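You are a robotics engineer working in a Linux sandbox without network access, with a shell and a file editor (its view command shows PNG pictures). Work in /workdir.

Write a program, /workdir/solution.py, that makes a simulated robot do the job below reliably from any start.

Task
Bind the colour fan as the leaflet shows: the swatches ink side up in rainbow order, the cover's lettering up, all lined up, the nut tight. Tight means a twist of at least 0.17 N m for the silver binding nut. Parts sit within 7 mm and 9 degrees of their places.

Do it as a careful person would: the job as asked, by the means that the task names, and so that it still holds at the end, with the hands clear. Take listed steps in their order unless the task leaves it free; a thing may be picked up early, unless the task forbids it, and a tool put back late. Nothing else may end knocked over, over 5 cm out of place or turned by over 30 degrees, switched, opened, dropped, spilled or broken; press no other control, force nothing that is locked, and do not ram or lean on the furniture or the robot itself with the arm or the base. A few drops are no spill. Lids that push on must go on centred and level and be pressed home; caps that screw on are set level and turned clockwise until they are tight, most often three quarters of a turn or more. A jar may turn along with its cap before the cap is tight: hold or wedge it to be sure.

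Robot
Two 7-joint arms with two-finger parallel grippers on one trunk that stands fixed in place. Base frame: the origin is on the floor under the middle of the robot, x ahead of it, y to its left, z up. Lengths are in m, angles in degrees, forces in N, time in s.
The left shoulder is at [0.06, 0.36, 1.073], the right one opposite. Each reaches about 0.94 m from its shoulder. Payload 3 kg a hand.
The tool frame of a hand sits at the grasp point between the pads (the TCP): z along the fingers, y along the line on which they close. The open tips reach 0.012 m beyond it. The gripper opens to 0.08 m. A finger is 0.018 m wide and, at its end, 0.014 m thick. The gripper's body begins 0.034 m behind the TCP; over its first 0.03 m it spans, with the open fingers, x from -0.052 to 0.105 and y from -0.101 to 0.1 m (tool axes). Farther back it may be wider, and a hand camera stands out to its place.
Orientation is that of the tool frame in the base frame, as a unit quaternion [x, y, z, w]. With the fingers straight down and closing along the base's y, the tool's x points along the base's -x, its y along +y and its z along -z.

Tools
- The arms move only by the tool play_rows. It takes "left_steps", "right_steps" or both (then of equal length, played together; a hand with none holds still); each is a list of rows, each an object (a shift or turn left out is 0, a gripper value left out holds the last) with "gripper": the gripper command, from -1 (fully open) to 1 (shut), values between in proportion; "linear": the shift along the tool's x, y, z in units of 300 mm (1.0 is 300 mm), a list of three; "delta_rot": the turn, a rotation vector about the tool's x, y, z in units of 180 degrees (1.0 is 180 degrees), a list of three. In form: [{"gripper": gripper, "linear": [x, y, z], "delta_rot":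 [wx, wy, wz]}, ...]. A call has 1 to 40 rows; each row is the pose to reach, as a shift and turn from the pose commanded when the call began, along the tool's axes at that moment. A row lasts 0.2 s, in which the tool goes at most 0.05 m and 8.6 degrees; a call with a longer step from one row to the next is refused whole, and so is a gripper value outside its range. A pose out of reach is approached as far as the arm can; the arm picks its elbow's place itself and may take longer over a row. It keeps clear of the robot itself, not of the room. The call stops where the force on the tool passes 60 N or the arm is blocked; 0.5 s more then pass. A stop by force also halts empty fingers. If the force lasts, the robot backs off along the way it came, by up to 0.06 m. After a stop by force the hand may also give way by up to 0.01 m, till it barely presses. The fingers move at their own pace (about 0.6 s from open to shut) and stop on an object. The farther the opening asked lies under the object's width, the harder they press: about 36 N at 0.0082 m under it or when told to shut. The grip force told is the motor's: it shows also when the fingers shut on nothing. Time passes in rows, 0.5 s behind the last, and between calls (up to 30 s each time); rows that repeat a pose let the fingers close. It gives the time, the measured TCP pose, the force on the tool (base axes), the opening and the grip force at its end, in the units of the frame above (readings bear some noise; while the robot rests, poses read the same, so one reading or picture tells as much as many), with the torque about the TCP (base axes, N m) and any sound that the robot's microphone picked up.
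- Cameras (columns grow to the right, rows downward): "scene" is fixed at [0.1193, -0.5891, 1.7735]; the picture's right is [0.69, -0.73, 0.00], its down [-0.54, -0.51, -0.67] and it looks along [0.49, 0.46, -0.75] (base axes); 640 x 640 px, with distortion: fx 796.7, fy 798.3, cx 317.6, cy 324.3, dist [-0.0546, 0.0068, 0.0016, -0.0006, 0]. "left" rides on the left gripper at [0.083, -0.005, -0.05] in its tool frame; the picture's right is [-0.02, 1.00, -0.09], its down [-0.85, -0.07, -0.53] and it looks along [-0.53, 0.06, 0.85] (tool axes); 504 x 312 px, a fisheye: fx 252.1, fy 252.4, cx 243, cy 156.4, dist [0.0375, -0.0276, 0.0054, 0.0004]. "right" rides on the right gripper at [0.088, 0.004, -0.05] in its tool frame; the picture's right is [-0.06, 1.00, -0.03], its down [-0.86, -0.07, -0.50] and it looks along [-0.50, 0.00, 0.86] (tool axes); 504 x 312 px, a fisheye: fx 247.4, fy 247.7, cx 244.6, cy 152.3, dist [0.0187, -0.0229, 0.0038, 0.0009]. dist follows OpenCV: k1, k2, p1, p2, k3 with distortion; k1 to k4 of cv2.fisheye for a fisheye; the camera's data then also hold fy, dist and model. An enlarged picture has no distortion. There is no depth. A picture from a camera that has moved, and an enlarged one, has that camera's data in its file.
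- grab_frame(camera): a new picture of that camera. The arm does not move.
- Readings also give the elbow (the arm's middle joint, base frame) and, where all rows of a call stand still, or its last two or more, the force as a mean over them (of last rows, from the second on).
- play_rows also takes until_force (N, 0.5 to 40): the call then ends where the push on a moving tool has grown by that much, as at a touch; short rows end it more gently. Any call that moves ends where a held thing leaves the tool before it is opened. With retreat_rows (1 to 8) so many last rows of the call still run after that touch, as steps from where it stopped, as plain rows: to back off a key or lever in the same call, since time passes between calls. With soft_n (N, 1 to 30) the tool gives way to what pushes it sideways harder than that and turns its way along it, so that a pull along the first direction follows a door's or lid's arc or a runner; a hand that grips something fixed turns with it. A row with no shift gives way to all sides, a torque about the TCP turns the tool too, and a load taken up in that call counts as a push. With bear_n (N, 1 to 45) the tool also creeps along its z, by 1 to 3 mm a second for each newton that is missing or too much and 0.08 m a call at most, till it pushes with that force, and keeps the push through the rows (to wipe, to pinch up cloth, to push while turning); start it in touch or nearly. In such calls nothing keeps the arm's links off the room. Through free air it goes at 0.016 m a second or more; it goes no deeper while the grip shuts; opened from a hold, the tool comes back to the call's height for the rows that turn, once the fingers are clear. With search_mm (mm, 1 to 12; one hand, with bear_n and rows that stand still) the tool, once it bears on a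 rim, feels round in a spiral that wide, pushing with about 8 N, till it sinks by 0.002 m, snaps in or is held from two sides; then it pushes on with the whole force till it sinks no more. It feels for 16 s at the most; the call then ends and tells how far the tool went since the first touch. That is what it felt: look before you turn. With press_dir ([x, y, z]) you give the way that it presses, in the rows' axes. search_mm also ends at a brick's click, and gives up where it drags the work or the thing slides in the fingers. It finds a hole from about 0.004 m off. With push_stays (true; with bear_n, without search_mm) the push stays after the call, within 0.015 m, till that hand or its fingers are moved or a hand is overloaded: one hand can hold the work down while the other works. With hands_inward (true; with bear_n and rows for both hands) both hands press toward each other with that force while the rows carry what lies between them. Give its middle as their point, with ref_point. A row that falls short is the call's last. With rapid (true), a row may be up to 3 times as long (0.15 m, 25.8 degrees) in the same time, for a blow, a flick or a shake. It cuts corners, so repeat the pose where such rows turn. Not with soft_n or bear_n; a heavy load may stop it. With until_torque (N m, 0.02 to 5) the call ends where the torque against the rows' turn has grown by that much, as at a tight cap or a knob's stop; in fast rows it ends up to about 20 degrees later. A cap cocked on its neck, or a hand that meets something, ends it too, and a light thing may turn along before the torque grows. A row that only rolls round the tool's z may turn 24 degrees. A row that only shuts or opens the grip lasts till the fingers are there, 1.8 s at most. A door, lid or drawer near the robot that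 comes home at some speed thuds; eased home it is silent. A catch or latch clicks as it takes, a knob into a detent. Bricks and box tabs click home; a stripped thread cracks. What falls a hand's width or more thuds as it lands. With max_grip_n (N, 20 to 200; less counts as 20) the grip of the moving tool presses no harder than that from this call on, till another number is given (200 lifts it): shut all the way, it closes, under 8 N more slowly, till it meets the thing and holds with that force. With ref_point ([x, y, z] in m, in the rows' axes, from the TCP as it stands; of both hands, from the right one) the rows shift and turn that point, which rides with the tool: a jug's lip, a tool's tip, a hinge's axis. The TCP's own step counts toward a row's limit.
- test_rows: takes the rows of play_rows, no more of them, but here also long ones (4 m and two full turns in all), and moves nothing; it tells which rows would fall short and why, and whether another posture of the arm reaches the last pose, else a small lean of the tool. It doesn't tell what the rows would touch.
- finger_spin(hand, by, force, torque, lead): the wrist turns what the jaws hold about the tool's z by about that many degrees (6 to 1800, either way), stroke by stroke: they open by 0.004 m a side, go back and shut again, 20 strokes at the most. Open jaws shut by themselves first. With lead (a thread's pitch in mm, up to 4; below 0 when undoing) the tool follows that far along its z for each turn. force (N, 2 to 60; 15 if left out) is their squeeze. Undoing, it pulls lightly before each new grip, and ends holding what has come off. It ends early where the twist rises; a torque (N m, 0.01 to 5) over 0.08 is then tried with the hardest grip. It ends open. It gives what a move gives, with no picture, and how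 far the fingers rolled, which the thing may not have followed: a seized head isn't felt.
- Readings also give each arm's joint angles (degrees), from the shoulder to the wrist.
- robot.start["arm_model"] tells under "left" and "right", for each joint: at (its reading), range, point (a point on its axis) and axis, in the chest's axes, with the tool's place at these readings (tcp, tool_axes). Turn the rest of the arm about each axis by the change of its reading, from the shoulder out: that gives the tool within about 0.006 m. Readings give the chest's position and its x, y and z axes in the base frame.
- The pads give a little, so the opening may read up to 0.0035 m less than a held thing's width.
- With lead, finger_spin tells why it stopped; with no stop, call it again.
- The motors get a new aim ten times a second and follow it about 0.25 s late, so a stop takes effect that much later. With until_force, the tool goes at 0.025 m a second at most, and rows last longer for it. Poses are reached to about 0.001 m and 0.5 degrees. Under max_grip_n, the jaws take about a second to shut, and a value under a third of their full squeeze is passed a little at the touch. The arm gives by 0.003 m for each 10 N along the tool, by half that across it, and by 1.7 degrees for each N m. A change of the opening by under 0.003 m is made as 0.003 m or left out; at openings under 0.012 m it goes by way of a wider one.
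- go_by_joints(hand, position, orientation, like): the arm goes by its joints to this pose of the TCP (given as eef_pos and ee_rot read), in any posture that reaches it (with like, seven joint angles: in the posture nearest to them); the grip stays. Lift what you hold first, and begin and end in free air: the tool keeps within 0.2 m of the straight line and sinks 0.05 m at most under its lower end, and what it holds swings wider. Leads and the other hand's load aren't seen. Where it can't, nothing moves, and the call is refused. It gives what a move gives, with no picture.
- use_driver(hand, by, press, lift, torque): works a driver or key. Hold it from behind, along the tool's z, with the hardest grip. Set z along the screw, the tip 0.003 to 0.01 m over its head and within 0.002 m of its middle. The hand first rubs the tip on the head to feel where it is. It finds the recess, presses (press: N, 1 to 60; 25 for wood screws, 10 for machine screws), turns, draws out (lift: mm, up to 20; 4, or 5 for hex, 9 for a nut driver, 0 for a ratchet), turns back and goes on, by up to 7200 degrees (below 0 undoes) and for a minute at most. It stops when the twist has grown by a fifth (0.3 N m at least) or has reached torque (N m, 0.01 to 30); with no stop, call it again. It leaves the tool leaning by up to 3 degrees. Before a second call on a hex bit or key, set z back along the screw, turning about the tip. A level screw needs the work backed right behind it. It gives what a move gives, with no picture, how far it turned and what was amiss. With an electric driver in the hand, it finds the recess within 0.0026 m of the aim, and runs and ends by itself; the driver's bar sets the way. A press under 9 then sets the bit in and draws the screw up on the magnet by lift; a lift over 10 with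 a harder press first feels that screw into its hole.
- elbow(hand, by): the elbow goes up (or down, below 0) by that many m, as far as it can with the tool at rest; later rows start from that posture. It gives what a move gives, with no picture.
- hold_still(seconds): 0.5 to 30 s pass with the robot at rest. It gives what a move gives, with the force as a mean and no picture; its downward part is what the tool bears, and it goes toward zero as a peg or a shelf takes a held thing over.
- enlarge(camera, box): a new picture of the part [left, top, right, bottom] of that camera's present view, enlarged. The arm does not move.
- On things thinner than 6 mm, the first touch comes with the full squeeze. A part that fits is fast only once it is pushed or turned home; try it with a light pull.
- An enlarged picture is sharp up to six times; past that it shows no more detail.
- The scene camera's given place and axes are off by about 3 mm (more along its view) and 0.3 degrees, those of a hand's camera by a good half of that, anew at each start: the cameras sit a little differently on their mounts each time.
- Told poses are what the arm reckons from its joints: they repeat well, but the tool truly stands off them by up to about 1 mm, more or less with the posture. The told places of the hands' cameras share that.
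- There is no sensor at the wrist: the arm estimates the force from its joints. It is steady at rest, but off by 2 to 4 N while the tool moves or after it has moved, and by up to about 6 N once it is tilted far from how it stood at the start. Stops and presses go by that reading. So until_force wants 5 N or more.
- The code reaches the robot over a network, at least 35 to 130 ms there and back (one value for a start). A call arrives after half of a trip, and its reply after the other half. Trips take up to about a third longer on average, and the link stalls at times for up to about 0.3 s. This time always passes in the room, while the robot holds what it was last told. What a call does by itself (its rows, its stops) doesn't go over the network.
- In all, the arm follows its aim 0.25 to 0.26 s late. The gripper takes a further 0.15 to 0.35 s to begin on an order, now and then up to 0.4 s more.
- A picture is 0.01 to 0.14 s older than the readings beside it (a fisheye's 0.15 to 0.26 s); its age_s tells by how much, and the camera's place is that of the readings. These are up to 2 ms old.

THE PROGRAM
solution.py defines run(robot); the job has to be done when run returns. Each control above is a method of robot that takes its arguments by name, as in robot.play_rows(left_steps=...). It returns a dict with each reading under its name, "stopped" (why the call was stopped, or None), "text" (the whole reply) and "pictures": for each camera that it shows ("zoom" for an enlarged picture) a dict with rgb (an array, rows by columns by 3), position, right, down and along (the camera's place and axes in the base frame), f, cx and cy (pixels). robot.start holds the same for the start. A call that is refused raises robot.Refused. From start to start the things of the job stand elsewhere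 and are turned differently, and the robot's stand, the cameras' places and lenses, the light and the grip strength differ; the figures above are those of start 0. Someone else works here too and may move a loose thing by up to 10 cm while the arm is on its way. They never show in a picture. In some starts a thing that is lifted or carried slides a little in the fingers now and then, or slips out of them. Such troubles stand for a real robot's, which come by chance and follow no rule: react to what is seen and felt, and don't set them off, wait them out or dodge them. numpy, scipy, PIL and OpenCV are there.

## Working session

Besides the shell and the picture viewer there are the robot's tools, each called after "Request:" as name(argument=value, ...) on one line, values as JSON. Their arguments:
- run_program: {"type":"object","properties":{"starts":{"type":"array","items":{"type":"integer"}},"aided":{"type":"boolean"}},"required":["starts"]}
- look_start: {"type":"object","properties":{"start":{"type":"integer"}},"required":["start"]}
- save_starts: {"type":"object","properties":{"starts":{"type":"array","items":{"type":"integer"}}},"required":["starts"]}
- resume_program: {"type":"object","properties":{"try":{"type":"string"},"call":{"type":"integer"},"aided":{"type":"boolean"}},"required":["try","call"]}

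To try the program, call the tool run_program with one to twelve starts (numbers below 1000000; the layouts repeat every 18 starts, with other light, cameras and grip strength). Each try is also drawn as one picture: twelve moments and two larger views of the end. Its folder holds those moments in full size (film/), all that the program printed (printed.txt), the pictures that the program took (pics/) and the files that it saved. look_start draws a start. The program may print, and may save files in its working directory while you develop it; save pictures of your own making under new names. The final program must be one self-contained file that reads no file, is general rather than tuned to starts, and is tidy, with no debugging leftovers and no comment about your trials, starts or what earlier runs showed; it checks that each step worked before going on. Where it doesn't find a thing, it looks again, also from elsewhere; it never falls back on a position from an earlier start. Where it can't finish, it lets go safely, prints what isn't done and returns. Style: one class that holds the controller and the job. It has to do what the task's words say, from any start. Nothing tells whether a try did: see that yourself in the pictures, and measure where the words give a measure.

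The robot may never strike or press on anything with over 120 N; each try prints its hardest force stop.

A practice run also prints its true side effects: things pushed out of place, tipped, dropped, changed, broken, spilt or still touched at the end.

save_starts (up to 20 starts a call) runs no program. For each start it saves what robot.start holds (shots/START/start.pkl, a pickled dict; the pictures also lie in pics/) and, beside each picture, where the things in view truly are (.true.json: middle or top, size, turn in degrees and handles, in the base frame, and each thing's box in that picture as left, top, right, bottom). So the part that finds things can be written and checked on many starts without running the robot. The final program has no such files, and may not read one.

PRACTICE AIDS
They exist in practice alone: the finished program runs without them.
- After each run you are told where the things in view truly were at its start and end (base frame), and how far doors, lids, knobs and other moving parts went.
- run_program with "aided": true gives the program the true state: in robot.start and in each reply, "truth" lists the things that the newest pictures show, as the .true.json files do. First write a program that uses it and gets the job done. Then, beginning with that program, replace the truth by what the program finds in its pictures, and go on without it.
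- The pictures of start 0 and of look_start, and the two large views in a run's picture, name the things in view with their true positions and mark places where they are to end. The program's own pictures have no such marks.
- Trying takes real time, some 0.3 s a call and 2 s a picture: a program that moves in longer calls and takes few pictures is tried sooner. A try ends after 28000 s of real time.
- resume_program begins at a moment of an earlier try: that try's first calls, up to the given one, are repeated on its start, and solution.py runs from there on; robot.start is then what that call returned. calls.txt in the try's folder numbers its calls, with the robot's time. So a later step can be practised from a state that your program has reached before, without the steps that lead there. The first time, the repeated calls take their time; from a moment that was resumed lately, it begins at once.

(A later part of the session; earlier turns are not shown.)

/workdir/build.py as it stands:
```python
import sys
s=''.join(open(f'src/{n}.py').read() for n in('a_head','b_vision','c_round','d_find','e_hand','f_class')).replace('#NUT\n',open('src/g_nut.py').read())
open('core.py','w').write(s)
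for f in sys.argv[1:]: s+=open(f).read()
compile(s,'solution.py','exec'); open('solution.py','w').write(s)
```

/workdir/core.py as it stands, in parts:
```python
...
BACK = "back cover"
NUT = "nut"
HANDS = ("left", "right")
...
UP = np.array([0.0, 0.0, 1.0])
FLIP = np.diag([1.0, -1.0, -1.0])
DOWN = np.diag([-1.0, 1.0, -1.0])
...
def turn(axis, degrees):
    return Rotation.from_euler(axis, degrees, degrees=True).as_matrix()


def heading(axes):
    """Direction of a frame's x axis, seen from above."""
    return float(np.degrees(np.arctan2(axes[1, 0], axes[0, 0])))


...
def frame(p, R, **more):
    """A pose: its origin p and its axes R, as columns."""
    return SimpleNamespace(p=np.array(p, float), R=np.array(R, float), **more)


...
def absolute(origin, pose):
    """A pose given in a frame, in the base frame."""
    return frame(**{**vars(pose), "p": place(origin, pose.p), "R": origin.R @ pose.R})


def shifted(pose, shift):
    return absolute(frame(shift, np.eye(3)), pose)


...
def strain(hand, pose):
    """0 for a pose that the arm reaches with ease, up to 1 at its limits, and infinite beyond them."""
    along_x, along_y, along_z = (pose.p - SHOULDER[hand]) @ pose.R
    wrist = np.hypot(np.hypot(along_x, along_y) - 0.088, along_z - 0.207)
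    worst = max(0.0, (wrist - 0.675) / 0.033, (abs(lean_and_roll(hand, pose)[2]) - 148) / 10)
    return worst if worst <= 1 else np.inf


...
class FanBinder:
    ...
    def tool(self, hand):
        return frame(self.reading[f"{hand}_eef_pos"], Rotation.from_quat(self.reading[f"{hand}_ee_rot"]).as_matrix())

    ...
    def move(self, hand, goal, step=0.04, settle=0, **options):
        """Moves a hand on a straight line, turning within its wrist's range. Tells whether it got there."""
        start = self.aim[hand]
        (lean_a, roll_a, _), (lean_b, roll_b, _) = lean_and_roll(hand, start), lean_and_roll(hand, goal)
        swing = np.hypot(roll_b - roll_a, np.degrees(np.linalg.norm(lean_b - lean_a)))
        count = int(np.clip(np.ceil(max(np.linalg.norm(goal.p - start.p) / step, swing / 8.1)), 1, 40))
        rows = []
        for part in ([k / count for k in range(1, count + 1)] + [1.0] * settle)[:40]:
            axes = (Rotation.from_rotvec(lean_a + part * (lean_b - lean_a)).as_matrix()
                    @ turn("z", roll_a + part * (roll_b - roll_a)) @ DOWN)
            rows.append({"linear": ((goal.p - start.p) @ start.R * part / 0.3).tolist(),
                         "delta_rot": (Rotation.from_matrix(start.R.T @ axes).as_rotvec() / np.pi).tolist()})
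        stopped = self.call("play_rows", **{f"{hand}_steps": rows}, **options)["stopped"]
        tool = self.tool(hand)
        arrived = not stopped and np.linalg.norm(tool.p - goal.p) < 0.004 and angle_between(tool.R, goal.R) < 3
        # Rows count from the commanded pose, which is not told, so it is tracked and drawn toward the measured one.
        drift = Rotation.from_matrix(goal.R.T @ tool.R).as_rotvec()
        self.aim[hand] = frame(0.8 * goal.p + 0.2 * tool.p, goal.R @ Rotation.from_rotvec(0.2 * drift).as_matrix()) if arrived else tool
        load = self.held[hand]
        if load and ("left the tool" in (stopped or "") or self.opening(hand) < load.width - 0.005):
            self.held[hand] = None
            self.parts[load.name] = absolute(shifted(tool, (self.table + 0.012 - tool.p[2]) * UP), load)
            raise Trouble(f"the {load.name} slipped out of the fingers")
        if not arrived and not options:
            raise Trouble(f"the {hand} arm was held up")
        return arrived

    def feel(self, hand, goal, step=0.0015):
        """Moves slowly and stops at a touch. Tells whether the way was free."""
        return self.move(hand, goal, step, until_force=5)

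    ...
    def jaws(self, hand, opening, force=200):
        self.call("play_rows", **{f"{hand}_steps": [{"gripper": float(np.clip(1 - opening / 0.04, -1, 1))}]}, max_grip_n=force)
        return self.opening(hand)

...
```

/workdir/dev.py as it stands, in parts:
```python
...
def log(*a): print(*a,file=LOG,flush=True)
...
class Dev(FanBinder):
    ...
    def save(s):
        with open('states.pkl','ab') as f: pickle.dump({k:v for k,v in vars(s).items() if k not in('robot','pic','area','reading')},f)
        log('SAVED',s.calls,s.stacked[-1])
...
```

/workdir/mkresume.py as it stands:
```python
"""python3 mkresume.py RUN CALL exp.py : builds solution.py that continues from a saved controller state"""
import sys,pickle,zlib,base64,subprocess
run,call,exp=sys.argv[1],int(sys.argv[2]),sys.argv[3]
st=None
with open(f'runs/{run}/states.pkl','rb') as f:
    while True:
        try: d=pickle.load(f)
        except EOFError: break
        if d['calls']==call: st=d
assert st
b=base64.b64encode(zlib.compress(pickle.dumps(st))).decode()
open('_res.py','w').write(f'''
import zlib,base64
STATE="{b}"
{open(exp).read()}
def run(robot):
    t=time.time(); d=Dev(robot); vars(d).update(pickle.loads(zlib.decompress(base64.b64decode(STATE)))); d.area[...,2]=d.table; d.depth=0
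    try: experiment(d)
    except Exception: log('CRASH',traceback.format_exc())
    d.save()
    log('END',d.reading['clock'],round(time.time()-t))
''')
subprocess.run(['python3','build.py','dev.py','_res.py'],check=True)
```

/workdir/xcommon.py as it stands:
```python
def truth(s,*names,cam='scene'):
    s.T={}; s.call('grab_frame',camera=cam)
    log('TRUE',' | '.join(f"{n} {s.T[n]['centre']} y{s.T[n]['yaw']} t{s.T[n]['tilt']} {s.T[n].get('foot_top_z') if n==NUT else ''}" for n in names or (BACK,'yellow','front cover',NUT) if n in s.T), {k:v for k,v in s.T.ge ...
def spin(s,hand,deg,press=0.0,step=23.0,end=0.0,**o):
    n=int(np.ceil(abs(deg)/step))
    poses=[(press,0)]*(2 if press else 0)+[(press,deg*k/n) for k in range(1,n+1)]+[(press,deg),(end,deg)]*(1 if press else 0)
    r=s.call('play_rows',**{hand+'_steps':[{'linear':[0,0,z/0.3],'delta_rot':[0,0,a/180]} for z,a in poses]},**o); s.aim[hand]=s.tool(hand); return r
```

```bash
cd /workdir && cat runs/020_start0/log.txt | sed 's/play_rows //' | cut -c1-320
```

```text
#383 left [586.6 -52.8 816.2] y-89.8 t0.3 F[1.2, -0.6, 0.0] Mz-0.02 w0.0245 g35.8 @512.3 
#384 left [586.7 -52.0 813.7] y-90.1 t0.3 F[0.5, -1.6, -0.7] Mz0.02 w0.0245 g35.6 @513.5 
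#385 left [586.2 -52.8 803.2] y-90.1 t0.4 F[-0.4, -1.4, 0.6] Mz0.05 w0.0245 g36.3 @515.3 
SAVED 385 front cover
#386 left [585.8 -53.1 794.0] y-90.1 t0.2 F[1.5, -0.6, 1.4] Mz0.02 w0.0245 g35.8 @518.5 stopped in row 13 (left hand): the force on the tool changed by as much as was asked; the commanded pose now lies on the row's line, as far along as the tool got
#387 left [585.7 -53.1 794.1] y-90.2 t0.3 F[1.2, 0.0, 1.2] Mz0.01 w0.0355 g0.0 @519.9 
#388 left [585.6 -52.8 799.3] y-90.2 t0.2 F[0.5, -1.9, -0.8] Mz-0.1 w0.0355 g0.0 @520.6 
#389 left [585.7 -52.8 796.7] y-89.6 t0.2 F[0.3, -1.4, -0.2] Mz-0.09 w0.0355 g0.1 @521.4 
#390 left [586.0 -53.2 796.8] y57.0 t0.5 F[-0.7, -1.8, 1.4] Mz-0.09 w0.0355 g0.0 @523.4 
#391 left [585.8 -53.2 796.7] y56.8 t0.5 F[-1.3, -1.8, 1.0] Mz-0.01 w0.0243 g36.2 @524.5 
SAVED 391 front cover
#392 left [585.7 -52.4 795.5] y136.7 t0.2 F[1.4, -3.0, 1.5] Mz-0.2 w0.0243 g36.2 @529.3 
TRUE back cover [0.631, -0.056, 0.761] y-3.0 t0  | yellow [0.631, -0.056, 0.76] y-3.0 t0  | front cover [0.631, -0.056, 0.77] y-2.0 t0  | nut [0.586, -0.054, 0.788] y87.0 t0 [0.778, 0.797] {}
#394 left [585.7 -52.3 795.4] y136.8 t0.2 F[1.4, -2.0, 0.4] Mz-0.2 w0.0365 g0.1 @530.5 
#395 left [586.3 -52.4 795.5] y57.3 t0.5 F[0.5, -1.0, 0.6] Mz-0.02 w0.0365 g0.0 @533.7 
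#396 left [585.9 -52.6 795.5] y56.5 t0.6 F[0.4, -1.8, -0.6] Mz-0.05 w0.0249 g36.5 @534.9 
SAVED 396 front cover
#397 left [586.1 -52.9 794.5] y136.8 t0.1 F[0.7, -1.4, 0.9] Mz-0.08 w0.0249 g36.0 @539.6 
TRUE back cover [0.631, -0.056, 0.761] y-3.0 t0  | yellow [0.63, -0.056, 0.76] y-3.0 t0  | front cover [0.63, -0.056, 0.77] y-2.0 t0  | nut [0.585, -0.054, 0.787] y168.0 t0 [0.777, 0.796] {}
#399 left [586.1 -52.9 794.4] y136.8 t0.1 F[0.1, -0.8, 0.7] Mz-0.07 w0.0357 g0.1 @540.9 
#400 left [586.1 -52.9 794.8] y57.4 t0.5 F[0.9, -0.7, 1.2] Mz-0.12 w0.0357 g0.0 @544.0 
#401 left [586.4 -52.8 794.6] y56.7 t0.5 F[0.3, -1.1, 0.1] Mz-0.03 w0.0245 g35.6 @545.2 
SAVED 401 front cover
#402 left [585.9 -52.8 793.6] y137.0 t0.2 F[1.3, -1.9, 0.9] Mz-0.13 w0.0245 g35.6 @550.4 
TRUE back cover [0.63, -0.057, 0.761] y-5.0 t0  | yellow [0.63, -0.057, 0.76] y-5.0 t0  | front cover [0.63, -0.057, 0.77] y-4.0 t0  | nut [0.585, -0.053, 0.786] y-112.0 t0 [0.776, 0.795] {}
#404 left [586.2 -53.0 793.6] y136.7 t0.6 F[0.7, -1.5, 1.0] Mz-0.06 w0.0365 g0.1 @551.6 
#405 left [586.1 -53.1 793.8] y57.1 t0.6 F[1.3, -1.7, -0.7] Mz-0.11 w0.0365 g0.1 @554.8 
#406 left [586.0 -53.1 793.9] y56.9 t0.7 F[0.4, -2.5, 0.9] Mz-0.11 w0.0243 g35.7 @556.0 
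SAVED 406 front cover
#407 left [586.1 -52.1 792.6] y136.9 t0.3 F[-0.2, -2.2, 0.0] Mz-0.08 w0.0243 g36.0 @562.0 
TRUE back cover [0.63, -0.057, 0.761] y-6.0 t0  | yellow [0.631, -0.058, 0.76] y-6.0 t0  | front cover [0.631, -0.058, 0.77] y-5.0 t0  | nut [0.585, -0.053, 0.785] y-32.0 t0 [0.775, 0.794] {}
#409 left [586.1 -52.1 792.4] y136.9 t0.3 F[-0.3, -1.7, -0.6] Mz-0.07 w0.0363 g0.0 @563.0 
#410 left [585.9 -53.1 792.1] y57.5 t0.6 F[0.2, -2.7, 0.3] Mz-0.04 w0.0363 g0.1 @566.2 
#411 left [585.7 -53.3 792.0] y56.8 t0.6 F[0.7, -1.5, -0.1] Mz-0.04 w0.0249 g35.9 @567.3 
SAVED 411 front cover
#412 left [585.9 -52.6 791.3] y137.2 t0.4 F[1.3, -1.3, 0.3] Mz-0.07 w0.0249 g36.1 @573.5 
TRUE back cover [0.629, -0.061, 0.761] y-11.0 t0  | yellow [0.629, -0.061, 0.761] y-11.0 t0  | front cover [0.629, -0.061, 0.771] y-11.0 t0  | nut [0.584, -0.052, 0.784] y48.0 t0 [0.775, 0.793] {}
#414 left [586.1 -52.8 791.6] y136.9 t0.5 F[1.2, -0.9, 0.9] Mz-0.04 w0.0357 g0.3 @574.7 
#415 left [585.7 -53.1 790.8] y57.4 t0.6 F[0.3, -0.3, 0.0] Mz0.08 w0.0357 g0.1 @577.9 
#416 left [586.1 -53.3 791.0] y57.1 t0.6 F[0.9, -0.4, 0.0] Mz0.08 w0.0243 g35.8 @579.1 
SAVED 416 front cover
#417 left [586.1 -52.0 790.4] y136.9 t0.2 F[1.0, -1.5, 1.5] Mz0.13 w0.0243 g36.0 @583.1 
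TRUE back cover [0.629, -0.064, 0.761] y-15.0 t0  | yellow [0.629, -0.064, 0.761] y-14.0 t0  | front cover [0.629, -0.064, 0.77] y-14.0 t0  | nut [0.585, -0.052, 0.783] y128.0 t0 [0.773, 0.792] {}
#419 left [586.2 -52.9 790.2] y136.9 t0.7 F[1.3, -2.0, 1.7] Mz0.13 w0.0365 g0.0 @584.4 
#420 left [586.0 -53.3 790.5] y57.0 t0.6 F[0.8, -1.8, 0.0] Mz-0.12 w0.0365 g0.2 @587.5 
#421 left [586.0 -53.1 790.1] y57.0 t0.6 F[0.8, -1.6, 0.0] Mz-0.05 w0.0243 g35.8 @588.5 
SAVED 421 front cover
#422 left [585.9 -52.7 789.0] y136.8 t0.4 F[1.0, -1.0, 0.7] Mz-0.07 w0.0243 g35.8 @594.1 
TRUE back cover [0.63, -0.064, 0.761] y-14.0 t0  | yellow [0.63, -0.064, 0.761] y-14.0 t0  | front cover [0.629, -0.064, 0.77] y-13.0 t0  | nut [0.586, -0.053, 0.782] y-152.0 t0 [0.772, 0.791] {}
#424 left [586.0 -52.7 789.1] y136.8 t0.4 F[1.4, -1.1, 0.8] Mz-0.07 w0.0363 g0.0 @595.3 
#425 left [585.7 -53.0 789.3] y57.2 t0.5 F[-0.4, -2.4, 1.3] Mz-0.15 w0.0363 g0.2 @598.5 
#426 left [585.8 -53.1 789.3] y57.0 t0.5 F[0.5, -1.9, 1.2] Mz-0.14 w0.0249 g36.2 @599.6 
SAVED 426 front cover
#427 left [586.7 -53.0 789.3] y9.9 t0.5 F[0.7, -0.3, -0.1] Mz0.1 w0.0249 g35.5 @601.4 stopped in row 5 (left hand): the torque grew by the amount asked; the commanded pose is now the measured one
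TRUE back cover [0.632, -0.062, 0.761] y-10.0 t0  | yellow [0.632, -0.062, 0.761] y-10.0 t0  | front cover [0.631, -0.062, 0.77] y-10.0 t0  | nut [0.587, -0.054, 0.781] y160.0 t0 [0.772, 0.791] {}
SAVED 428 front cover
#430 left [587.7 -54.0 789.1] y9.6 t0.4 F[-6.1, 4.0, 22.0] Mz0.18 w0.0249 g36.1 @603.1 
#431 left [588.0 -54.3 789.0] y8.3 t0.1 F[-2.4, 1.8, 20.6] Mz0.26 w0.0249 g35.9 @603.9 
#432 left [588.0 -54.4 789.0] y6.2 t0.2 F[-1.9, 3.8, 20.2] Mz0.28 w0.0249 g36.0 @604.8 
#433 left [588.3 -54.8 789.1] y4.0 t0.4 F[-2.2, 0.3, 17.8] Mz0.15 w0.0249 g36.8 @605.6 
TRUE back cover [0.633, -0.066, 0.761] y-12.0 t0  | yellow [0.633, -0.066, 0.76] y-12.0 t0  | front cover [0.633, -0.066, 0.77] y-12.0 t0  | nut [0.589, -0.056, 0.781] y155.0 t0 [0.772, 0.791] {}
#435 left [588.3 -54.9 789.1] y1.8 t0.3 F[-3.3, 1.2, 19.2] Mz0.25 w0.0249 g36.8 @606.4 
#436 left [588.4 -54.9 789.1] y0.1 t0.3 F[-5.6, 1.4, 21.0] Mz0.3 w0.0249 g35.9 @607.2 
#437 left [588.5 -55.1 789.0] y-1.7 t0.3 F[-3.1, 1.5, 19.0] Mz0.26 w0.0249 g36.0 @608.0 
TRUE back cover [0.633, -0.067, 0.761] y-14.0 t0  | yellow [0.633, -0.067, 0.76] y-13.0 t0  | front cover [0.633, -0.067, 0.77] y-13.0 t0  | nut [0.589, -0.057, 0.781] y149.0 t0 [0.772, 0.791] {}
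#439 left [588.6 -55.6 789.0] y-3.6 t0.2 F[-0.1, -2.3, 16.7] Mz0.26 w0.0249 g36.0 @608.8 
#440 left [588.5 -55.8 789.0] y-5.8 t0.2 F[-0.5, -1.4, 17.4] Mz0.31 w0.0249 g36.3 @609.5 
#441 left [588.4 -56.0 789.0] y-7.9 t0.4 F[-1.2, -1.3, 18.0] Mz0.37 w0.0249 g36.3 @610.3 
TRUE back cover [0.632, -0.071, 0.761] y-17.0 t0  | yellow [0.632, -0.071, 0.76] y-17.0 t0  | front cover [0.632, -0.071, 0.77] y-17.0 t0  | nut [0.589, -0.057, 0.781] y143.0 t0 [0.772, 0.791] {}
#443 left [588.3 -56.5 789.1] y-9.6 t0.4 F[0.5, -2.5, 16.4] Mz0.15 w0.0249 g36.2 @611.1 
#444 left [588.2 -56.7 789.1] y-11.7 t0.2 F[-2.3, -1.1, 18.6] Mz0.38 w0.0249 g35.7 @611.9 
#445 left [588.2 -57.0 789.1] y-14.0 t0.2 F[-0.8, -2.5, 16.8] Mz0.1 w0.0249 g36.6 @612.7 
TRUE back cover [0.631, -0.075, 0.761] y-22.0 t0  | yellow [0.63, -0.075, 0.76] y-22.0 t0  | front cover [0.63, -0.076, 0.77] y-22.0 t0  | nut [0.589, -0.058, 0.781] y137.0 t0 [0.772, 0.791] {}
SAVED 446 front cover
END 612.7 171
```

```bash
cd /workdir && grep -c SOUND runs/015_start0/log.txt; grep -h -o "SOUND.*" runs/*/log.txt | sort | uniq -c | head; cat xcommon.py > x5.py; cat >> x5.py <<'EOF'
def experiment(s):
    hand='left'; log(list(s.reading))
    s.jaws(hand,0.036); truth(s,BACK,NUT,cam='left'); s.call('hold_still',seconds=2); truth(s,BACK,NUT,cam='left')
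    for tq in (0.2,0.25,0.3):
        s.jaws(hand,0.01)
        spin(s,hand,45,0.008,step=3,until_torque=tq); truth(s,BACK,NUT,cam='left')
        s.jaws(hand,0.036); truth(s,BACK,NUT,cam='left')
    s.jaws(hand,0.01)
    spin(s,hand,0.01,0.016,end=0.016)
    for k in range(8):
        r=spin(s,hand,5); truth(s,BACK,'front cover',NUT,cam='left'); log([l for l in r['text'].split('\n') if not l.startswith(('left','right','chest','clock'))])
EOF
python3 mkresume.py 020_start0 428 x5.py
```

```text
0
      1 SOUND {v}' for k,v in r.items() if 'sound' in k or 'heard' in k or 'micro' in k))
```

Request:
resume_program(try="020_start0", call=428, aided=true)

```text
start 0: the program ran to its end; ended at 634 s after 37 calls; force stops 0; side effects: sf nut is still touched; picture: runs/021_start0/film.png
truly, at the start (base frame, m): fan back cover middle [0.602, -0.249, 0.761], turned 33.0 degrees; purple swatch middle [0.76, -0.17, 0.753], turned -4.0 degrees; blue swatch middle [0.731, -0.387, 0.753], turned 177.0 degrees; teal swatch middle [0.747, -0.247, 0.753], turned 177.0 degrees; green swatch middle [0.751, 0.374, 0.753], turned -164.0 degrees; yellow swatch middle [0.74, 0.298, 0.753], turned -3.0 degrees; orange swatch middle [0.734, 0.154, 0.753], turned -11.0 degrees; red swatch middle [0.737, -0.312, 0.753], turned 170.0 degrees; fan front cover middle [0.739, 0.225, 0.753], turned -1.0 degrees; silver binding nut middle [0.721, 0.056, 0.747], turned -83.0 degrees; drying rack middle [0.747, 0.262, 0.744], turned -93.0 degrees
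truly, at the end (base frame, m): fan back cover middle [0.575, -0.107, 0.761], turned -109.0 degrees; purple swatch middle [0.575, -0.107, 0.748], turned -109.0 degrees; blue swatch middle [0.575, -0.107, 0.751], turned -109.0 degrees; teal swatch middle [0.575, -0.107, 0.754], turned -109.0 degrees; green swatch middle [0.575, -0.107, 0.757], turned -109.0 degrees; yellow swatch middle [0.575, -0.107, 0.76], turned -109.0 degrees; orange swatch middle [0.575, -0.107, 0.764], turned -109.0 degrees; red swatch middle [0.574, -0.107, 0.767], turned -109.0 degrees; fan front cover middle [0.574, -0.106, 0.77], turned -110.0 degrees; silver binding nut middle [0.59, -0.064, 0.781], turned 42.0 degrees; drying rack middle [0.749, -0.279, 0.744], turned -96.0 degrees; drying rack middle [0.748, 0.26, 0.744], turned -93.0 degrees; colour fan leaflet middle [0.988, -0.092, 0.881], turned -103.0 degrees
```

```bash
cd /workdir && cat runs/021_start0/log.txt | sed 's/play_rows //; s/(left hand): the//; s/; the commanded.*//' | grep -v '^\[\]' | cut -c1-420
```

```text
['stopped', 'text', 'clock', 'left_eef_pos', 'left_ee_rot', 'left_contact_force', 'left_moment', 'left_width', 'left_grasp_force', 'left_joint angles', 'left_elbow', 'right_eef_pos', 'right_ee_rot', 'right_contact_force', 'right_moment', 'right_width', 'right_grasp_force', 'right_joint angles', 'right_elbow', 'chest position', 'chest axes', 'taken', 'truth', 'pictures', 'arm_model']
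#429 left [586.6 -53.1 789.4] y9.8 t0.3 F[0.5, -1.0, -0.2] Mz0.07 w0.0357 g0.0 @602.6 
TRUE back cover [0.632, -0.062, 0.761] y-10.0 t0  | nut [0.587, -0.054, 0.781] y160.0 t0 [0.772, 0.791] {}
#431 hold_still right [420.0 -549.9 957.8] y0.1 t0.2 F[0.3, -0.8, -0.9] Mz-0.17 w0.0602 g0.0 @605.3  TEXT 
TRUE back cover [0.632, -0.062, 0.761] y-10.0 t0  | nut [0.587, -0.054, 0.781] y160.0 t0 [0.772, 0.791] {}
#433 left [586.6 -53.1 789.4] y9.8 t0.3 F[0.8, -1.1, -0.2] Mz0.03 w0.0249 g36.1 @606.5 
#434 left [586.7 -55.9 789.2] y-1.1 t0.3 F[0.2, -2.2, -0.3] Mz0.06 w0.0249 g35.7 @608.8 stopped in row 7  torque grew by the amount asked
TRUE back cover [0.63, -0.071, 0.761] y-18.0 t0  | nut [0.587, -0.057, 0.781] y149.0 t0 [0.772, 0.791] {}
#436 left [586.7 -56.0 789.1] y-1.1 t0.3 F[0.4, -2.3, -0.3] Mz0.05 w0.0357 g0.0 @610.0 
TRUE back cover [0.63, -0.071, 0.761] y-18.0 t0  | nut [0.587, -0.057, 0.781] y149.0 t0 [0.772, 0.791] {}
#438 left [586.7 -56.0 789.2] y-1.1 t0.3 F[-0.1, -2.4, -0.4] Mz0.03 w0.0249 g35.6 @611.3 
#439 left [587.2 -56.2 789.2] y-46.1 t0.0 F[0.8, -2.7, 0.1] Mz-0.06 w0.0249 g36.1 @617.3 
TRUE back cover [0.612, -0.096, 0.761] y-57.0 t0  | nut [0.588, -0.058, 0.782] y105.0 t0 [0.772, 0.791] {}
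#441 left [587.2 -56.2 789.3] y-46.1 t0.1 F[0.6, -2.1, 0.2] Mz-0.04 w0.0357 g0.0 @618.3 
TRUE back cover [0.612, -0.096, 0.761] y-57.0 t0  | nut [0.587, -0.058, 0.781] y105.0 t0 [0.772, 0.791] {}
#443 left [587.2 -56.2 789.3] y-46.1 t0.1 F[-0.1, -1.7, 1.0] Mz-0.02 w0.0249 g35.8 @619.5 
#444 left [588.1 -57.5 789.3] y-70.3 t0.3 F[0.7, -2.9, 0.9] Mz0.08 w0.0249 g35.9 @623.7 stopped in row 11  torque grew by the amount asked
TRUE back cover [0.596, -0.104, 0.761] y-80.0 t0  | nut [0.588, -0.06, 0.781] y81.0 t0 [0.772, 0.791] {}
#446 left [588.8 -58.2 789.3] y-70.2 t0.3 F[0.0, -1.4, 1.5] Mz0.11 w0.0357 g0.1 @624.9 
TRUE back cover [0.596, -0.105, 0.761] y-80.0 t0  | nut [0.588, -0.06, 0.781] y81.0 t0 [0.772, 0.791] {}
#448 left [588.7 -58.2 789.3] y-70.2 t0.3 F[0.3, -1.3, 1.5] Mz0.1 w0.0249 g36.4 @626.1 
#449 left [589.9 -59.4 789.0] y-70.2 t0.8 F[-6.2, 4.8, 31.0] Mz0.12 w0.0249 g36.2 @627.7 
#450 left [590.3 -59.6 788.9] y-74.6 t0.8 F[-8.7, 5.0, 31.1] Mz0.26 w0.0249 g36.1 @628.5 
TRUE back cover [0.598, -0.106, 0.761] y-80.0 t0  | front cover [0.597, -0.106, 0.77] y-80.0 t0  | nut [0.59, -0.062, 0.781] y76.0 t0 [0.772, 0.791] {}
#452 left [590.3 -59.6 788.9] y-79.3 t0.8 F[-6.5, 2.7, 30.4] Mz0.37 w0.0249 g36.0 @629.3 
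TRUE back cover [0.598, -0.106, 0.761] y-80.0 t0  | front cover [0.597, -0.106, 0.77] y-80.0 t0  | nut [0.59, -0.062, 0.781] y72.0 t0 [0.772, 0.791] {}
#454 left [590.4 -61.0 789.1] y-84.6 t0.9 F[-6.3, 0.0, 28.8] Mz0.4 w0.0249 g35.4 @630.1 
TRUE back cover [0.594, -0.108, 0.761] y-85.0 t0  | front cover [0.593, -0.108, 0.77] y-85.0 t0  | nut [0.59, -0.063, 0.781] y67.0 t0 [0.772, 0.791] {}
#456 left [590.1 -61.5 789.1] y-89.5 t0.9 F[-2.3, -1.6, 28.0] Mz0.31 w0.0249 g36.3 @631.0 
TRUE back cover [0.59, -0.109, 0.761] y-90.0 t0  | front cover [0.589, -0.109, 0.77] y-90.0 t0  | nut [0.59, -0.064, 0.781] y62.0 t0 [0.772, 0.791] {}
#458 left [590.3 -61.5 789.0] y-94.5 t0.9 F[-3.4, -1.3, 27.4] Mz0.29 w0.0249 g36.3 @631.8 
TRUE back cover [0.587, -0.109, 0.761] y-94.0 t0  | front cover [0.586, -0.109, 0.77] y-94.0 t0  | nut [0.59, -0.064, 0.781] y57.0 t0 [0.772, 0.791] {}
#460 left [590.1 -62.0 789.0] y-99.5 t0.9 F[-4.6, -0.6, 29.4] Mz0.05 w0.0249 g35.8 @632.7 
TRUE back cover [0.582, -0.109, 0.761] y-99.0 t0  | front cover [0.582, -0.109, 0.77] y-99.0 t0  | nut [0.59, -0.064, 0.781] y52.0 t0 [0.772, 0.791] {}
#462 left [590.3 -61.9 789.0] y-104.5 t1.0 F[-6.0, -0.9, 28.7] Mz0.17 w0.0249 g35.9 @633.5 
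TRUE back cover [0.579, -0.108, 0.761] y-104.0 t0  | front cover [0.578, -0.108, 0.77] y-104.0 t0  | nut [0.59, -0.064, 0.781] y47.0 t0 [0.772, 0.791] {}
#464 left [590.5 -61.8 789.0] y-109.8 t1.0 F[-7.7, -0.5, 28.4] Mz0.21 w0.0249 g36.2 @634.4 
TRUE back cover [0.575, -0.107, 0.761] y-109.0 t0  | front cover [0.574, -0.106, 0.77] y-110.0 t0  | nut [0.59, -0.064, 0.781] y42.0 t0 [0.772, 0.791] {}
SAVED 465 front cover
END 634.4 58
```

```bash
cd /workdir && cat xcommon.py > x6.py; cat >> x6.py <<'EOF'
def rel(s):
    s.T={}; s.call('grab_frame',camera='left'); log('REL',(s.T[NUT]['yaw']-s.T[BACK]['yaw'])%360,s.T[BACK]['yaw'],s.T['front cover']['yaw'],s.T[NUT]['centre'],[l for l in s.reading['text'].split('\n') if not l.startswith(('left','right','chest','clock','stopped'))],s.reading['right_moment'],s.reading['right_contact_force'])
def experiment(s):
    hand='left'; s.aim={h:s.tool(h) for h in HANDS}; s.calls=447
    top=frame([0.596,-0.105,s.table],turn('z',100))
    hold=absolute(top,frame([-0.05,0,0.0165],turn('z',180)@FLIP@turn('y',-15)))
    log('strain',strain('right',hold))
    s.move('right',shifted(hold,0.07*UP-0.06*top.R[:,0]))
    s.move('right',shifted(hold,-0.03*top.R[:,0]+0.01*UP),0.01,until_force=8)
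    s.feel('right',hold,0.003); s.jaws('right',0.02); rel(s); s.save()
    s.jaws(hand,0.01); spin(s,hand,-25,step=8); rel(s); s.jaws(hand,0.036); spin(s,hand,25)
    for tq in (0.1,0.17,0.25,0.35,0.5):
        s.call('finger_spin',hand=hand,by=45,torque=tq,force=30,lead=1.25); rel(s)
    s.save()
    s.jaws(hand,0.01)
    for k in range(10):
        spin(s,hand,5); rel(s)
EOF
python3 mkresume.py 021_start0 465 x6.py
```

```text
(no output)
```

Request:
resume_program(try="021_start0", call=447, aided=true)

```text
start 0: the program ran to its end; ended at 719 s after 41 calls; force stops 0; side effects: sf back is still touched; sf purple is still touched; sf blue is still touched; sf nut is still touched; picture: runs/022_start0/film.png
truly, at the start (base frame, m): fan back cover middle [0.602, -0.249, 0.761], turned 33.0 degrees; purple swatch middle [0.76, -0.17, 0.753], turned -4.0 degrees; blue swatch middle [0.731, -0.387, 0.753], turned 177.0 degrees; teal swatch middle [0.747, -0.247, 0.753], turned 177.0 degrees; green swatch middle [0.751, 0.374, 0.753], turned -164.0 degrees; yellow swatch middle [0.74, 0.298, 0.753], turned -3.0 degrees; orange swatch middle [0.734, 0.154, 0.753], turned -11.0 degrees; red swatch middle [0.737, -0.312, 0.753], turned 170.0 degrees; fan front cover middle [0.739, 0.225, 0.753], turned -1.0 degrees; silver binding nut middle [0.721, 0.056, 0.747], turned -83.0 degrees; drying rack middle [0.747, 0.262, 0.744], turned -93.0 degrees
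truly, at the end (base frame, m): fan back cover middle [0.587, -0.096, 0.762], turned -104.0 degrees; purple swatch middle [0.586, -0.097, 0.75], turned -104.0 degrees; blue swatch middle [0.586, -0.097, 0.753], turned -104.0 degrees; teal swatch middle [0.586, -0.097, 0.756], turned -104.0 degrees; green swatch middle [0.586, -0.097, 0.759], turned -104.0 degrees; yellow swatch middle [0.586, -0.097, 0.762], turned -104.0 degrees; orange swatch middle [0.586, -0.097, 0.765], turned -104.0 degrees; red swatch middle [0.586, -0.097, 0.768], turned -104.0 degrees; fan front cover middle [0.585, -0.096, 0.771], turned -105.0 degrees; silver binding nut middle [0.598, -0.052, 0.781], turned -9.0 degrees; drying rack middle [0.749, -0.279, 0.744], turned -96.0 degrees; drying rack middle [0.748, 0.26, 0.744], turned -93.0 degrees; colour fan leaflet middle [0.988, -0.092, 0.881], turned -103.0 degrees
```

```bash
cd /workdir && cat runs/022_start0/log.txt | sed 's/play_rows //; s/(left hand): the//; s/; the commanded.*//' | grep -v '^\[\]' | cut -c1-330
```

```text
strain 0.0
#448 right [615.4 -213.4 825.2] y100.1 t14.9 F[-1.7, -2.5, -1.0] Mz-0.18 w0.0602 g0.0 @628.2 
#449 right [609.7 -183.6 764.3] y99.7 t14.9 F[-2.0, -1.0, -0.4] Mz-0.03 w0.0602 g0.1 @632.3 
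#450 right [605.5 -154.5 754.4] y99.7 t14.9 F[-2.1, -1.2, -0.2] Mz-0.17 w0.0602 g0.1 @635.1 
#451 right [605.6 -154.6 754.4] y100.2 t14.9 F[-1.9, -0.8, -0.1] Mz-0.22 w0.041 g35.9 @636.5 
REL 161.0 -80.0 -80.0 [0.589, -0.06, 0.781] [] [-0.08, -0.41, -0.22] [-1.9, -0.8, -0.1]
SAVED 452 front cover
#453 left [588.3 -57.8 789.0] y-70.2 t0.2 F[1.0, -1.3, 0.6] Mz0.03 w0.0249 g36.1 @637.9 
#454 left [588.2 -58.1 789.0] y-45.1 t0.1 F[-2.0, -0.3, 0.7] Mz0.01 w0.0249 g36.0 @639.3 
REL 186.0 -80.0 -80.0 [0.589, -0.06, 0.782] [] [0.06, -0.07, -0.21] [1.6, -3.1, -1.3]
#456 left [588.3 -58.1 789.0] y-45.1 t0.1 F[0.2, -1.0, -1.1] Mz0.08 w0.0357 g0.1 @640.5 
#457 left [588.6 -57.8 788.9] y-70.7 t0.1 F[0.2, -1.2, 1.1] Mz-0.02 w0.0357 g0.1 @641.5 
#458 finger_spin left [587.9 -57.8 789.5] y-114.2 t0.0 F[1.1, -0.7, 0.7] Mz-0.01 w0.0388 g0.2 @656.0  TEXT fingers rolled: 45.0 / strokes: 2
REL 141.0 -80.0 -80.0 [0.588, -0.06, 0.781] ['fingers rolled: 45.0', 'strokes: 2'] [0.24, -0.09, -0.13] [-0.4, -3.8, -1.4]
#460 finger_spin left [588.8 -58.2 789.4] y-136.1 t0.4 F[-0.1, -0.4, 0.7] Mz-0.02 w0.0388 g0.1 @670.0 the twist at the wrist rose to the torque asked for TEXT fingers rolled: 16.0 / strokes: 2 / stopped: the twist at the wrist rose to the torque asked for
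REL 119.0 -80.0 -80.0 [0.588, -0.06, 0.781] ['fingers rolled: 16.0', 'strokes: 2'] [0.21, -0.22, -0.04] [-0.8, -1.0, -1.7]
#462 finger_spin left [589.2 -58.3 789.4] y-137.7 t1.1 F[0.0, -0.8, 0.7] Mz-0.02 w0.0388 g0.1 @682.5 the twist at the wrist rose to the torque asked for TEXT fingers rolled: 1.0 / strokes: 2 / stopped: the twist at the wrist rose to the torque asked for
REL 116.0 -80.0 -80.0 [0.589, -0.06, 0.781] ['fingers rolled: 1.0', 'strokes: 2'] [0.42, -0.1, -0.1] [-0.5, -2.2, -2.2]
#464 finger_spin left [589.1 -58.1 789.2] y-139.8 t2.2 F[1.1, 0.1, 0.2] Mz-0.03 w0.0388 g0.1 @695.0 the twist at the wrist rose to the torque asked for TEXT fingers rolled: 1.0 / strokes: 2 / stopped: the twist at the wrist rose to the torque asked for
REL 113.0 -80.0 -80.0 [0.589, -0.059, 0.781] ['fingers rolled: 1.0', 'strokes: 2'] [0.34, -0.11, -0.22] [-0.5, -0.9, -0.2]
#466 finger_spin left [589.8 -57.6 789.4] y-142.3 t3.2 F[0.8, 0.0, 1.2] Mz0.0 w0.0388 g0.0 @709.0 the twist at the wrist rose to the torque asked for TEXT fingers rolled: 1.0 / strokes: 2 / stopped: the twist at the wrist rose to the torque asked for
REL 110.0 -80.0 -80.0 [0.589, -0.059, 0.781] ['fingers rolled: 1.0', 'strokes: 2'] [0.67, -0.1, -0.41] [-1.3, -2.1, 0.5]
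SAVED 467 front cover
#468 left [589.7 -57.7 789.3] y-142.4 t3.5 F[1.1, -0.4, 1.3] Mz-0.03 w0.0245 g36.1 @710.2 
#469 left [590.8 -57.4 789.5] y-145.7 t4.3 F[5.5, -2.6, 1.6] Mz0.95 w0.0245 g35.6 @711.1 
REL 108.0 -81.0 -81.0 [0.589, -0.059, 0.782] [] [0.74, -0.85, -0.91] [-5.2, -1.7, 1.6]
#471 left [592.1 -57.1 789.7] y-149.1 t5.1 F[4.3, -1.8, 0.8] Mz1.73 w0.0245 g36.0 @711.9 
REL 107.0 -83.0 -83.0 [0.591, -0.058, 0.782] [] [1.13, -1.26, -1.3] [-7.3, -2.9, 1.0]
#473 left [593.2 -55.6 789.9] y-153.1 t5.9 F[10.8, 0.3, 0.5] Mz2.3 w0.0245 g36.1 @712.8 
REL 104.0 -84.0 -84.0 [0.592, -0.057, 0.782] [] [1.15, -2.09, -1.46] [-10.7, -1.7, -0.2]
#475 left [595.2 -54.5 790.0] y-157.1 t6.2 F[13.8, 0.3, -0.1] Mz2.65 w0.0245 g36.1 @713.6 
REL 102.0 -86.0 -86.0 [0.594, -0.056, 0.782] [] [1.2, -2.52, -1.53] [-15.6, -2.6, 0.3]
#477 left [596.7 -53.7 789.8] y-161.8 t7.0 F[17.0, 0.6, 0.2] Mz2.91 w0.0245 g36.2 @714.5 
REL 99.0 -88.0 -88.0 [0.595, -0.055, 0.782] [] [1.9, -3.08, -1.62] [-16.3, -3.1, 3.1]
#479 left [599.2 -52.3 789.6] y-166.3 t6.6 F[22.5, 1.3, 1.0] Mz3.1 w0.0245 g36.2 @715.3 
REL 97.0 -90.0 -91.0 [0.597, -0.054, 0.782] [] [1.75, -3.25, -1.27] [-21.2, -3.9, 5.7]
#481 left [599.3 -51.6 789.5] y-170.7 t7.1 F[26.9, 0.3, -0.1] Mz3.37 w0.0245 g36.0 @716.1 
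REL 95.0 -93.0 -94.0 [0.597, -0.053, 0.782] [] [1.7, -3.85, -1.07] [-25.0, -2.2, 9.5]
#483 left [599.8 -51.3 789.5] y-174.2 t6.8 F[28.9, -1.3, 0.7] Mz4.25 w0.0245 g36.3 @717.0 
REL 95.0 -96.0 -97.0 [0.598, -0.052, 0.782] [] [1.68, -4.08, -1.23] [-29.1, -0.6, 14.4]
#485 left [598.8 -51.9 789.5] y-177.6 t6.7 F[26.9, -1.4, 1.0] Mz5.2 w0.0245 g36.3 @717.8 
REL 95.0 -100.0 -100.0 [0.597, -0.053, 0.782] [] [3.79, -4.65, -1.93] [-31.6, 6.2, 25.5]
#487 left [600.1 -51.1 788.9] y177.8 t6.9 F[31.8, -4.4, 0.0] Mz5.41 w0.0247 g36.3 @718.6 
REL 95.0 -104.0 -105.0 [0.598, -0.052, 0.781] [] [3.16, -5.57, -1.34] [-41.1, -0.3, 28.5]
SAVED 488 front cover
END 718.6 440
```

```bash
cd /workdir && cat >> xcommon.py <<'EOF'
def rel(s,cam='left'):
    s.T={}; s.call('grab_frame',camera=cam); log('REL',(s.T[NUT]['yaw']-s.T[BACK]['yaw'])%360,s.T[BACK]['yaw'],s.T['front cover']['yaw'],s.T[NUT]['foot_top_z'],[l for l in s.reading['text'].split('\n') if not l.startswith(('left','right','chest','clock','stopped'))],s.reading['left_moment'],s.reading['right_moment'])
EOF
cat xcommon.py > x7.py; cat >> x7.py <<'EOF'
def experiment(s):
    hand='left'; s.aim={h:s.tool(h) for h in HANDS}
    def regrip(yaw):
        s.jaws(hand,0.036); spin(s,hand,heading(s.tool(hand).R@DOWN)-yaw); s.jaws(hand,0.01)
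    done=False
    for j in range(3):
        regrip(-50)
        for k in range(10):
            spin(s,hand,6); rel(s)
            if s.reading['left_moment'][2]>0.6: done=True; break
        if done: break
    regrip(-105); spin(s,hand,-50,step=10); rel(s)
    regrip(-45); spin(s,hand,69,until_torque=0.3); rel(s)
    regrip(-50); spin(s,hand,60,step=4,until_torque=0.3); rel(s)
    regrip(-50); spin(s,hand,60,step=4,until_torque=0.45); rel(s)
EOF
python3 mkresume.py 022_start0 452 x7.py
```

```text
(no output)
```

Request:
resume_program(try="022_start0", call=452, aided=true)

```text
start 0: the program ran to its end; ended at 689 s after 83 calls; force stops 0; side effects: sf back is still touched; sf purple is still touched; sf blue is still touched; sf teal is still touched; sf green is still touched; sf yellow is still touched; picture: runs/023_start0/film.png
truly, at the start (base frame, m): fan back cover middle [0.602, -0.249, 0.761], turned 33.0 degrees; purple swatch middle [0.76, -0.17, 0.753], turned -4.0 degrees; blue swatch middle [0.731, -0.387, 0.753], turned 177.0 degrees; teal swatch middle [0.747, -0.247, 0.753], turned 177.0 degrees; green swatch middle [0.751, 0.374, 0.753], turned -164.0 degrees; yellow swatch middle [0.74, 0.298, 0.753], turned -3.0 degrees; orange swatch middle [0.734, 0.154, 0.753], turned -11.0 degrees; red swatch middle [0.737, -0.312, 0.753], turned 170.0 degrees; fan front cover middle [0.739, 0.225, 0.753], turned -1.0 degrees; silver binding nut middle [0.721, 0.056, 0.747], turned -83.0 degrees; drying rack middle [0.747, 0.262, 0.744], turned -93.0 degrees
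truly, at the end (base frame, m): fan back cover middle [0.597, -0.105, 0.761], turned -82.0 degrees; purple swatch middle [0.597, -0.105, 0.748], turned -81.0 degrees; blue swatch middle [0.597, -0.105, 0.751], turned -82.0 degrees; teal swatch middle [0.597, -0.105, 0.754], turned -82.0 degrees; green swatch middle [0.597, -0.105, 0.757], turned -82.0 degrees; yellow swatch middle [0.597, -0.105, 0.76], turned -82.0 degrees; orange swatch middle [0.597, -0.105, 0.763], turned -82.0 degrees; red swatch middle [0.597, -0.105, 0.766], turned -82.0 degrees; fan front cover middle [0.596, -0.105, 0.77], turned -82.0 degrees; silver binding nut middle [0.591, -0.06, 0.781], turned -72.0 degrees; drying rack middle [0.749, -0.279, 0.744], turned -96.0 degrees; drying rack middle [0.748, 0.26, 0.744], turned -93.0 degrees; colour fan leaflet middle [0.988, -0.092, 0.881], turned -103.0 degrees
```

```bash
cd /workdir && cat runs/023_start0/log.txt | grep -B1 REL | grep -v '^--' | sed 's/play_rows left \[[^]]*\]//; s/(left hand): the//; s/; the commanded.*//; s/ g3.*@[0-9.]*//' | paste - - | cut -c1-230; tail -1 runs/023_start0/log.txt
```

```text
#456  y-55.8 t0.3 F[-1.1, -1.8, 0.1] Mz0.1 w0.0243 	REL 155.0 -80.0 -80.0 [0.772, 0.791] [] [-0.03, -0.12, 0.1] [-0.11, -0.31, -0.37]
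#458  y-61.8 t0.3 F[-0.3, -1.8, 1.3] Mz0.14 w0.0243 	REL 149.0 -80.0 -80.0 [0.772, 0.791] [] [0.07, 0.02, 0.14] [-0.11, -0.45, -0.25]
#460  y-68.0 t0.3 F[-0.4, -0.8, -0.3] Mz-0.01 w0.0243 	REL 143.0 -80.0 -80.0 [0.772, 0.791] [] [0.18, 0.09, -0.01] [-0.09, -0.43, -0.22]
#462  y-73.9 t0.2 F[1.6, -0.8, 1.8] Mz0.06 w0.0243 	REL 137.0 -80.0 -80.0 [0.772, 0.791] [] [0.15, 0.25, 0.06] [0.05, -0.61, -0.06]
#464  y-79.9 t0.2 F[2.5, 0.3, -0.2] Mz0.11 w0.0243 	REL 131.0 -80.0 -80.0 [0.772, 0.791] [] [0.05, 0.22, 0.11] [0.06, -0.47, -0.05]
#466  y-86.0 t0.2 F[2.8, -1.7, 1.5] Mz-0.12 w0.0243 	REL 125.0 -80.0 -80.0 [0.772, 0.791] [] [0.22, 0.44, -0.12] [-0.05, -0.54, -0.03]
#468  y-91.9 t0.2 F[0.1, -0.5, 1.1] Mz0.05 w0.0243 	REL 119.0 -80.0 -80.0 [0.772, 0.791] [] [0.11, -0.04, 0.05] [-0.25, -0.11, -0.3]
#470  y-97.9 t0.2 F[0.8, -2.4, 1.1] Mz0.0 w0.0243 	REL 113.0 -80.0 -80.0 [0.772, 0.791] [] [0.3, 0.24, 0.0] [-0.2, -0.4, -0.15]
#472  y-103.6 t0.2 F[1.4, -1.2, 0.5] Mz0.0 w0.0243 	REL 107.0 -80.0 -80.0 [0.772, 0.791] [] [0.15, 0.2, 0.0] [-0.05, -0.39, -0.01]
#474  y-110.0 t0.2 F[3.0, -1.4, 0.4] Mz0.09 w0.0243 	REL 101.0 -80.0 -80.0 [0.772, 0.791] [] [0.0, -0.02, 0.09] [0.23, -0.03, 0.01]
#479  y-55.9 t0.3 F[0.5, -1.8, 1.8] Mz0.14 w0.0243 	REL 95.0 -80.0 -80.0 [0.772, 0.791] [] [0.13, 0.41, 0.14] [0.09, -0.46, -0.43]
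#481  y-61.8 t0.3 F[-0.2, -1.2, 1.0] Mz0.06 w0.0243 	REL 89.0 -80.0 -80.0 [0.772, 0.791] [] [0.1, 0.17, 0.06] [-0.12, -0.11, -0.5]
#483  y-68.0 t0.3 F[0.8, -0.3, -0.6] Mz0.23 w0.0243 	REL 83.0 -80.0 -80.0 [0.772, 0.791] [] [0.02, -0.13, 0.23] [0.26, -0.02, -0.29]
#485  y-73.7 t0.3 F[1.7, -1.7, 1.1] Mz0.12 w0.0243 	REL 78.0 -80.0 -80.0 [0.772, 0.791] [] [0.13, 0.43, 0.12] [0.21, -0.52, -0.21]
#487  y-79.7 t0.2 F[0.5, 0.3, 2.1] Mz-0.02 w0.0243 	REL 72.0 -80.0 -80.0 [0.772, 0.791] [] [-0.03, 0.35, -0.02] [0.17, -0.46, -0.35]
#489  y-85.8 t0.2 F[-0.9, -1.7, 1.8] Mz0.07 w0.0243 	REL 66.0 -80.0 -80.0 [0.772, 0.791] [] [0.26, 0.03, 0.07] [0.08, -0.06, -0.48]
#491  y-91.6 t0.3 F[-0.8, -0.5, 0.2] Mz0.13 w0.0243 	REL 60.0 -80.0 -80.0 [0.772, 0.791] [] [0.01, -0.32, 0.13] [0.32, 0.21, -0.41]
#493  y-97.9 t0.1 F[3.1, -0.3, -0.5] Mz0.11 w0.0243 	REL 53.0 -80.0 -80.0 [0.772, 0.791] [] [-0.1, 0.03, 0.11] [0.42, 0.01, -0.12]
#495  y-103.8 t0.1 F[1.6, -0.5, 0.0] Mz0.13 w0.0243 	REL 48.0 -80.0 -80.0 [0.772, 0.791] [] [-0.04, -0.11, 0.13] [0.35, 0.14, -0.07]
#497  y-109.6 t0.1 F[2.8, -2.1, -0.6] Mz0.14 w0.0243 	REL 42.0 -80.0 -80.0 [0.772, 0.79] [] [0.09, 0.21, 0.14] [0.45, -0.11, 0.07]
#502  y-55.5 t0.3 F[-1.1, -0.8, 2.7] Mz0.11 w0.0243 	REL 36.0 -80.0 -81.0 [0.772, 0.79] [] [0.04, -0.15, 0.11] [-0.07, -0.06, -0.36]
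#504  y-61.8 t0.3 F[1.9, -0.7, 0.4] Mz0.18 w0.0243 	REL 30.0 -80.0 -80.0 [0.772, 0.79] [] [-0.07, 0.15, 0.18] [0.44, -0.22, -0.01]
#506  y-67.6 t0.3 F[1.3, -1.7, 0.9] Mz0.13 w0.0243 	REL 24.0 -80.0 -81.0 [0.772, 0.79] [] [0.02, 0.11, 0.13] [0.3, -0.32, 0.0]
#508  y-73.6 t0.3 F[2.1, -1.3, 1.5] Mz0.17 w0.0243 	REL 18.0 -80.0 -81.0 [0.772, 0.79] [] [0.04, 0.5, 0.17] [0.21, -0.72, -0.01]
#510  y-79.6 t0.1 F[3.3, -1.2, 0.8] Mz0.31 w0.0243 	REL 12.0 -80.0 -81.0 [0.772, 0.79] [] [0.08, 0.45, 0.31] [0.36, -0.74, 0.03]
#512  y-85.1 t0.2 F[3.2, -1.9, -0.2] Mz0.6 w0.0243 	REL 8.0 -81.0 -81.0 [0.772, 0.791] [] [0.32, 0.12, 0.6] [0.33, -0.35, -0.41]
#514  y-90.4 t0.2 F[4.2, 0.0, 0.7] Mz0.97 w0.0243 	REL 8.0 -81.0 -81.0 [0.772, 0.79] [] [0.24, 0.21, 0.97] [0.09, -0.33, -0.59]
#519  y-56.6 t0.1 F[0.9, -1.6, 1.5] Mz-0.17 w0.0247 	REL 58.0 -80.0 -80.0 [0.772, 0.79] [] [0.05, 0.17, -0.17] [0.41, -0.04, 0.07]
#524  y-97.1 t0.1 F[0.6, 0.9, 1.1] Mz-0.11 w0.0249 stopped in row 3  torque grew by the amount asked	REL 11.0 -80.0 -81.0 [0.772, 0.79] [] [0.04, -0.11, -0.11] [0.08, -0.01, -0.09]
#529  y-54.5 t0.1 F[-0.4, -0.3, 1.6] Mz0.18 w0.0243 stopped in row 3  torque grew by the amount asked	REL 10.0 -81.0 -81.0 [0.772, 0.79] [] [-0.31, 0.39, 0.18] [0.37, -0.35, -0.33]
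#534  y-56.1 t0.1 F[0.4, -0.1, 0.7] Mz-0.08 w0.0243 stopped in row 3  torque grew by the amount asked	REL 10.0 -82.0 -82.0 [0.772, 0.79] [] [0.22, -0.06, -0.08] [0.11, -0.05, 0.14]
END 688.5 350
```

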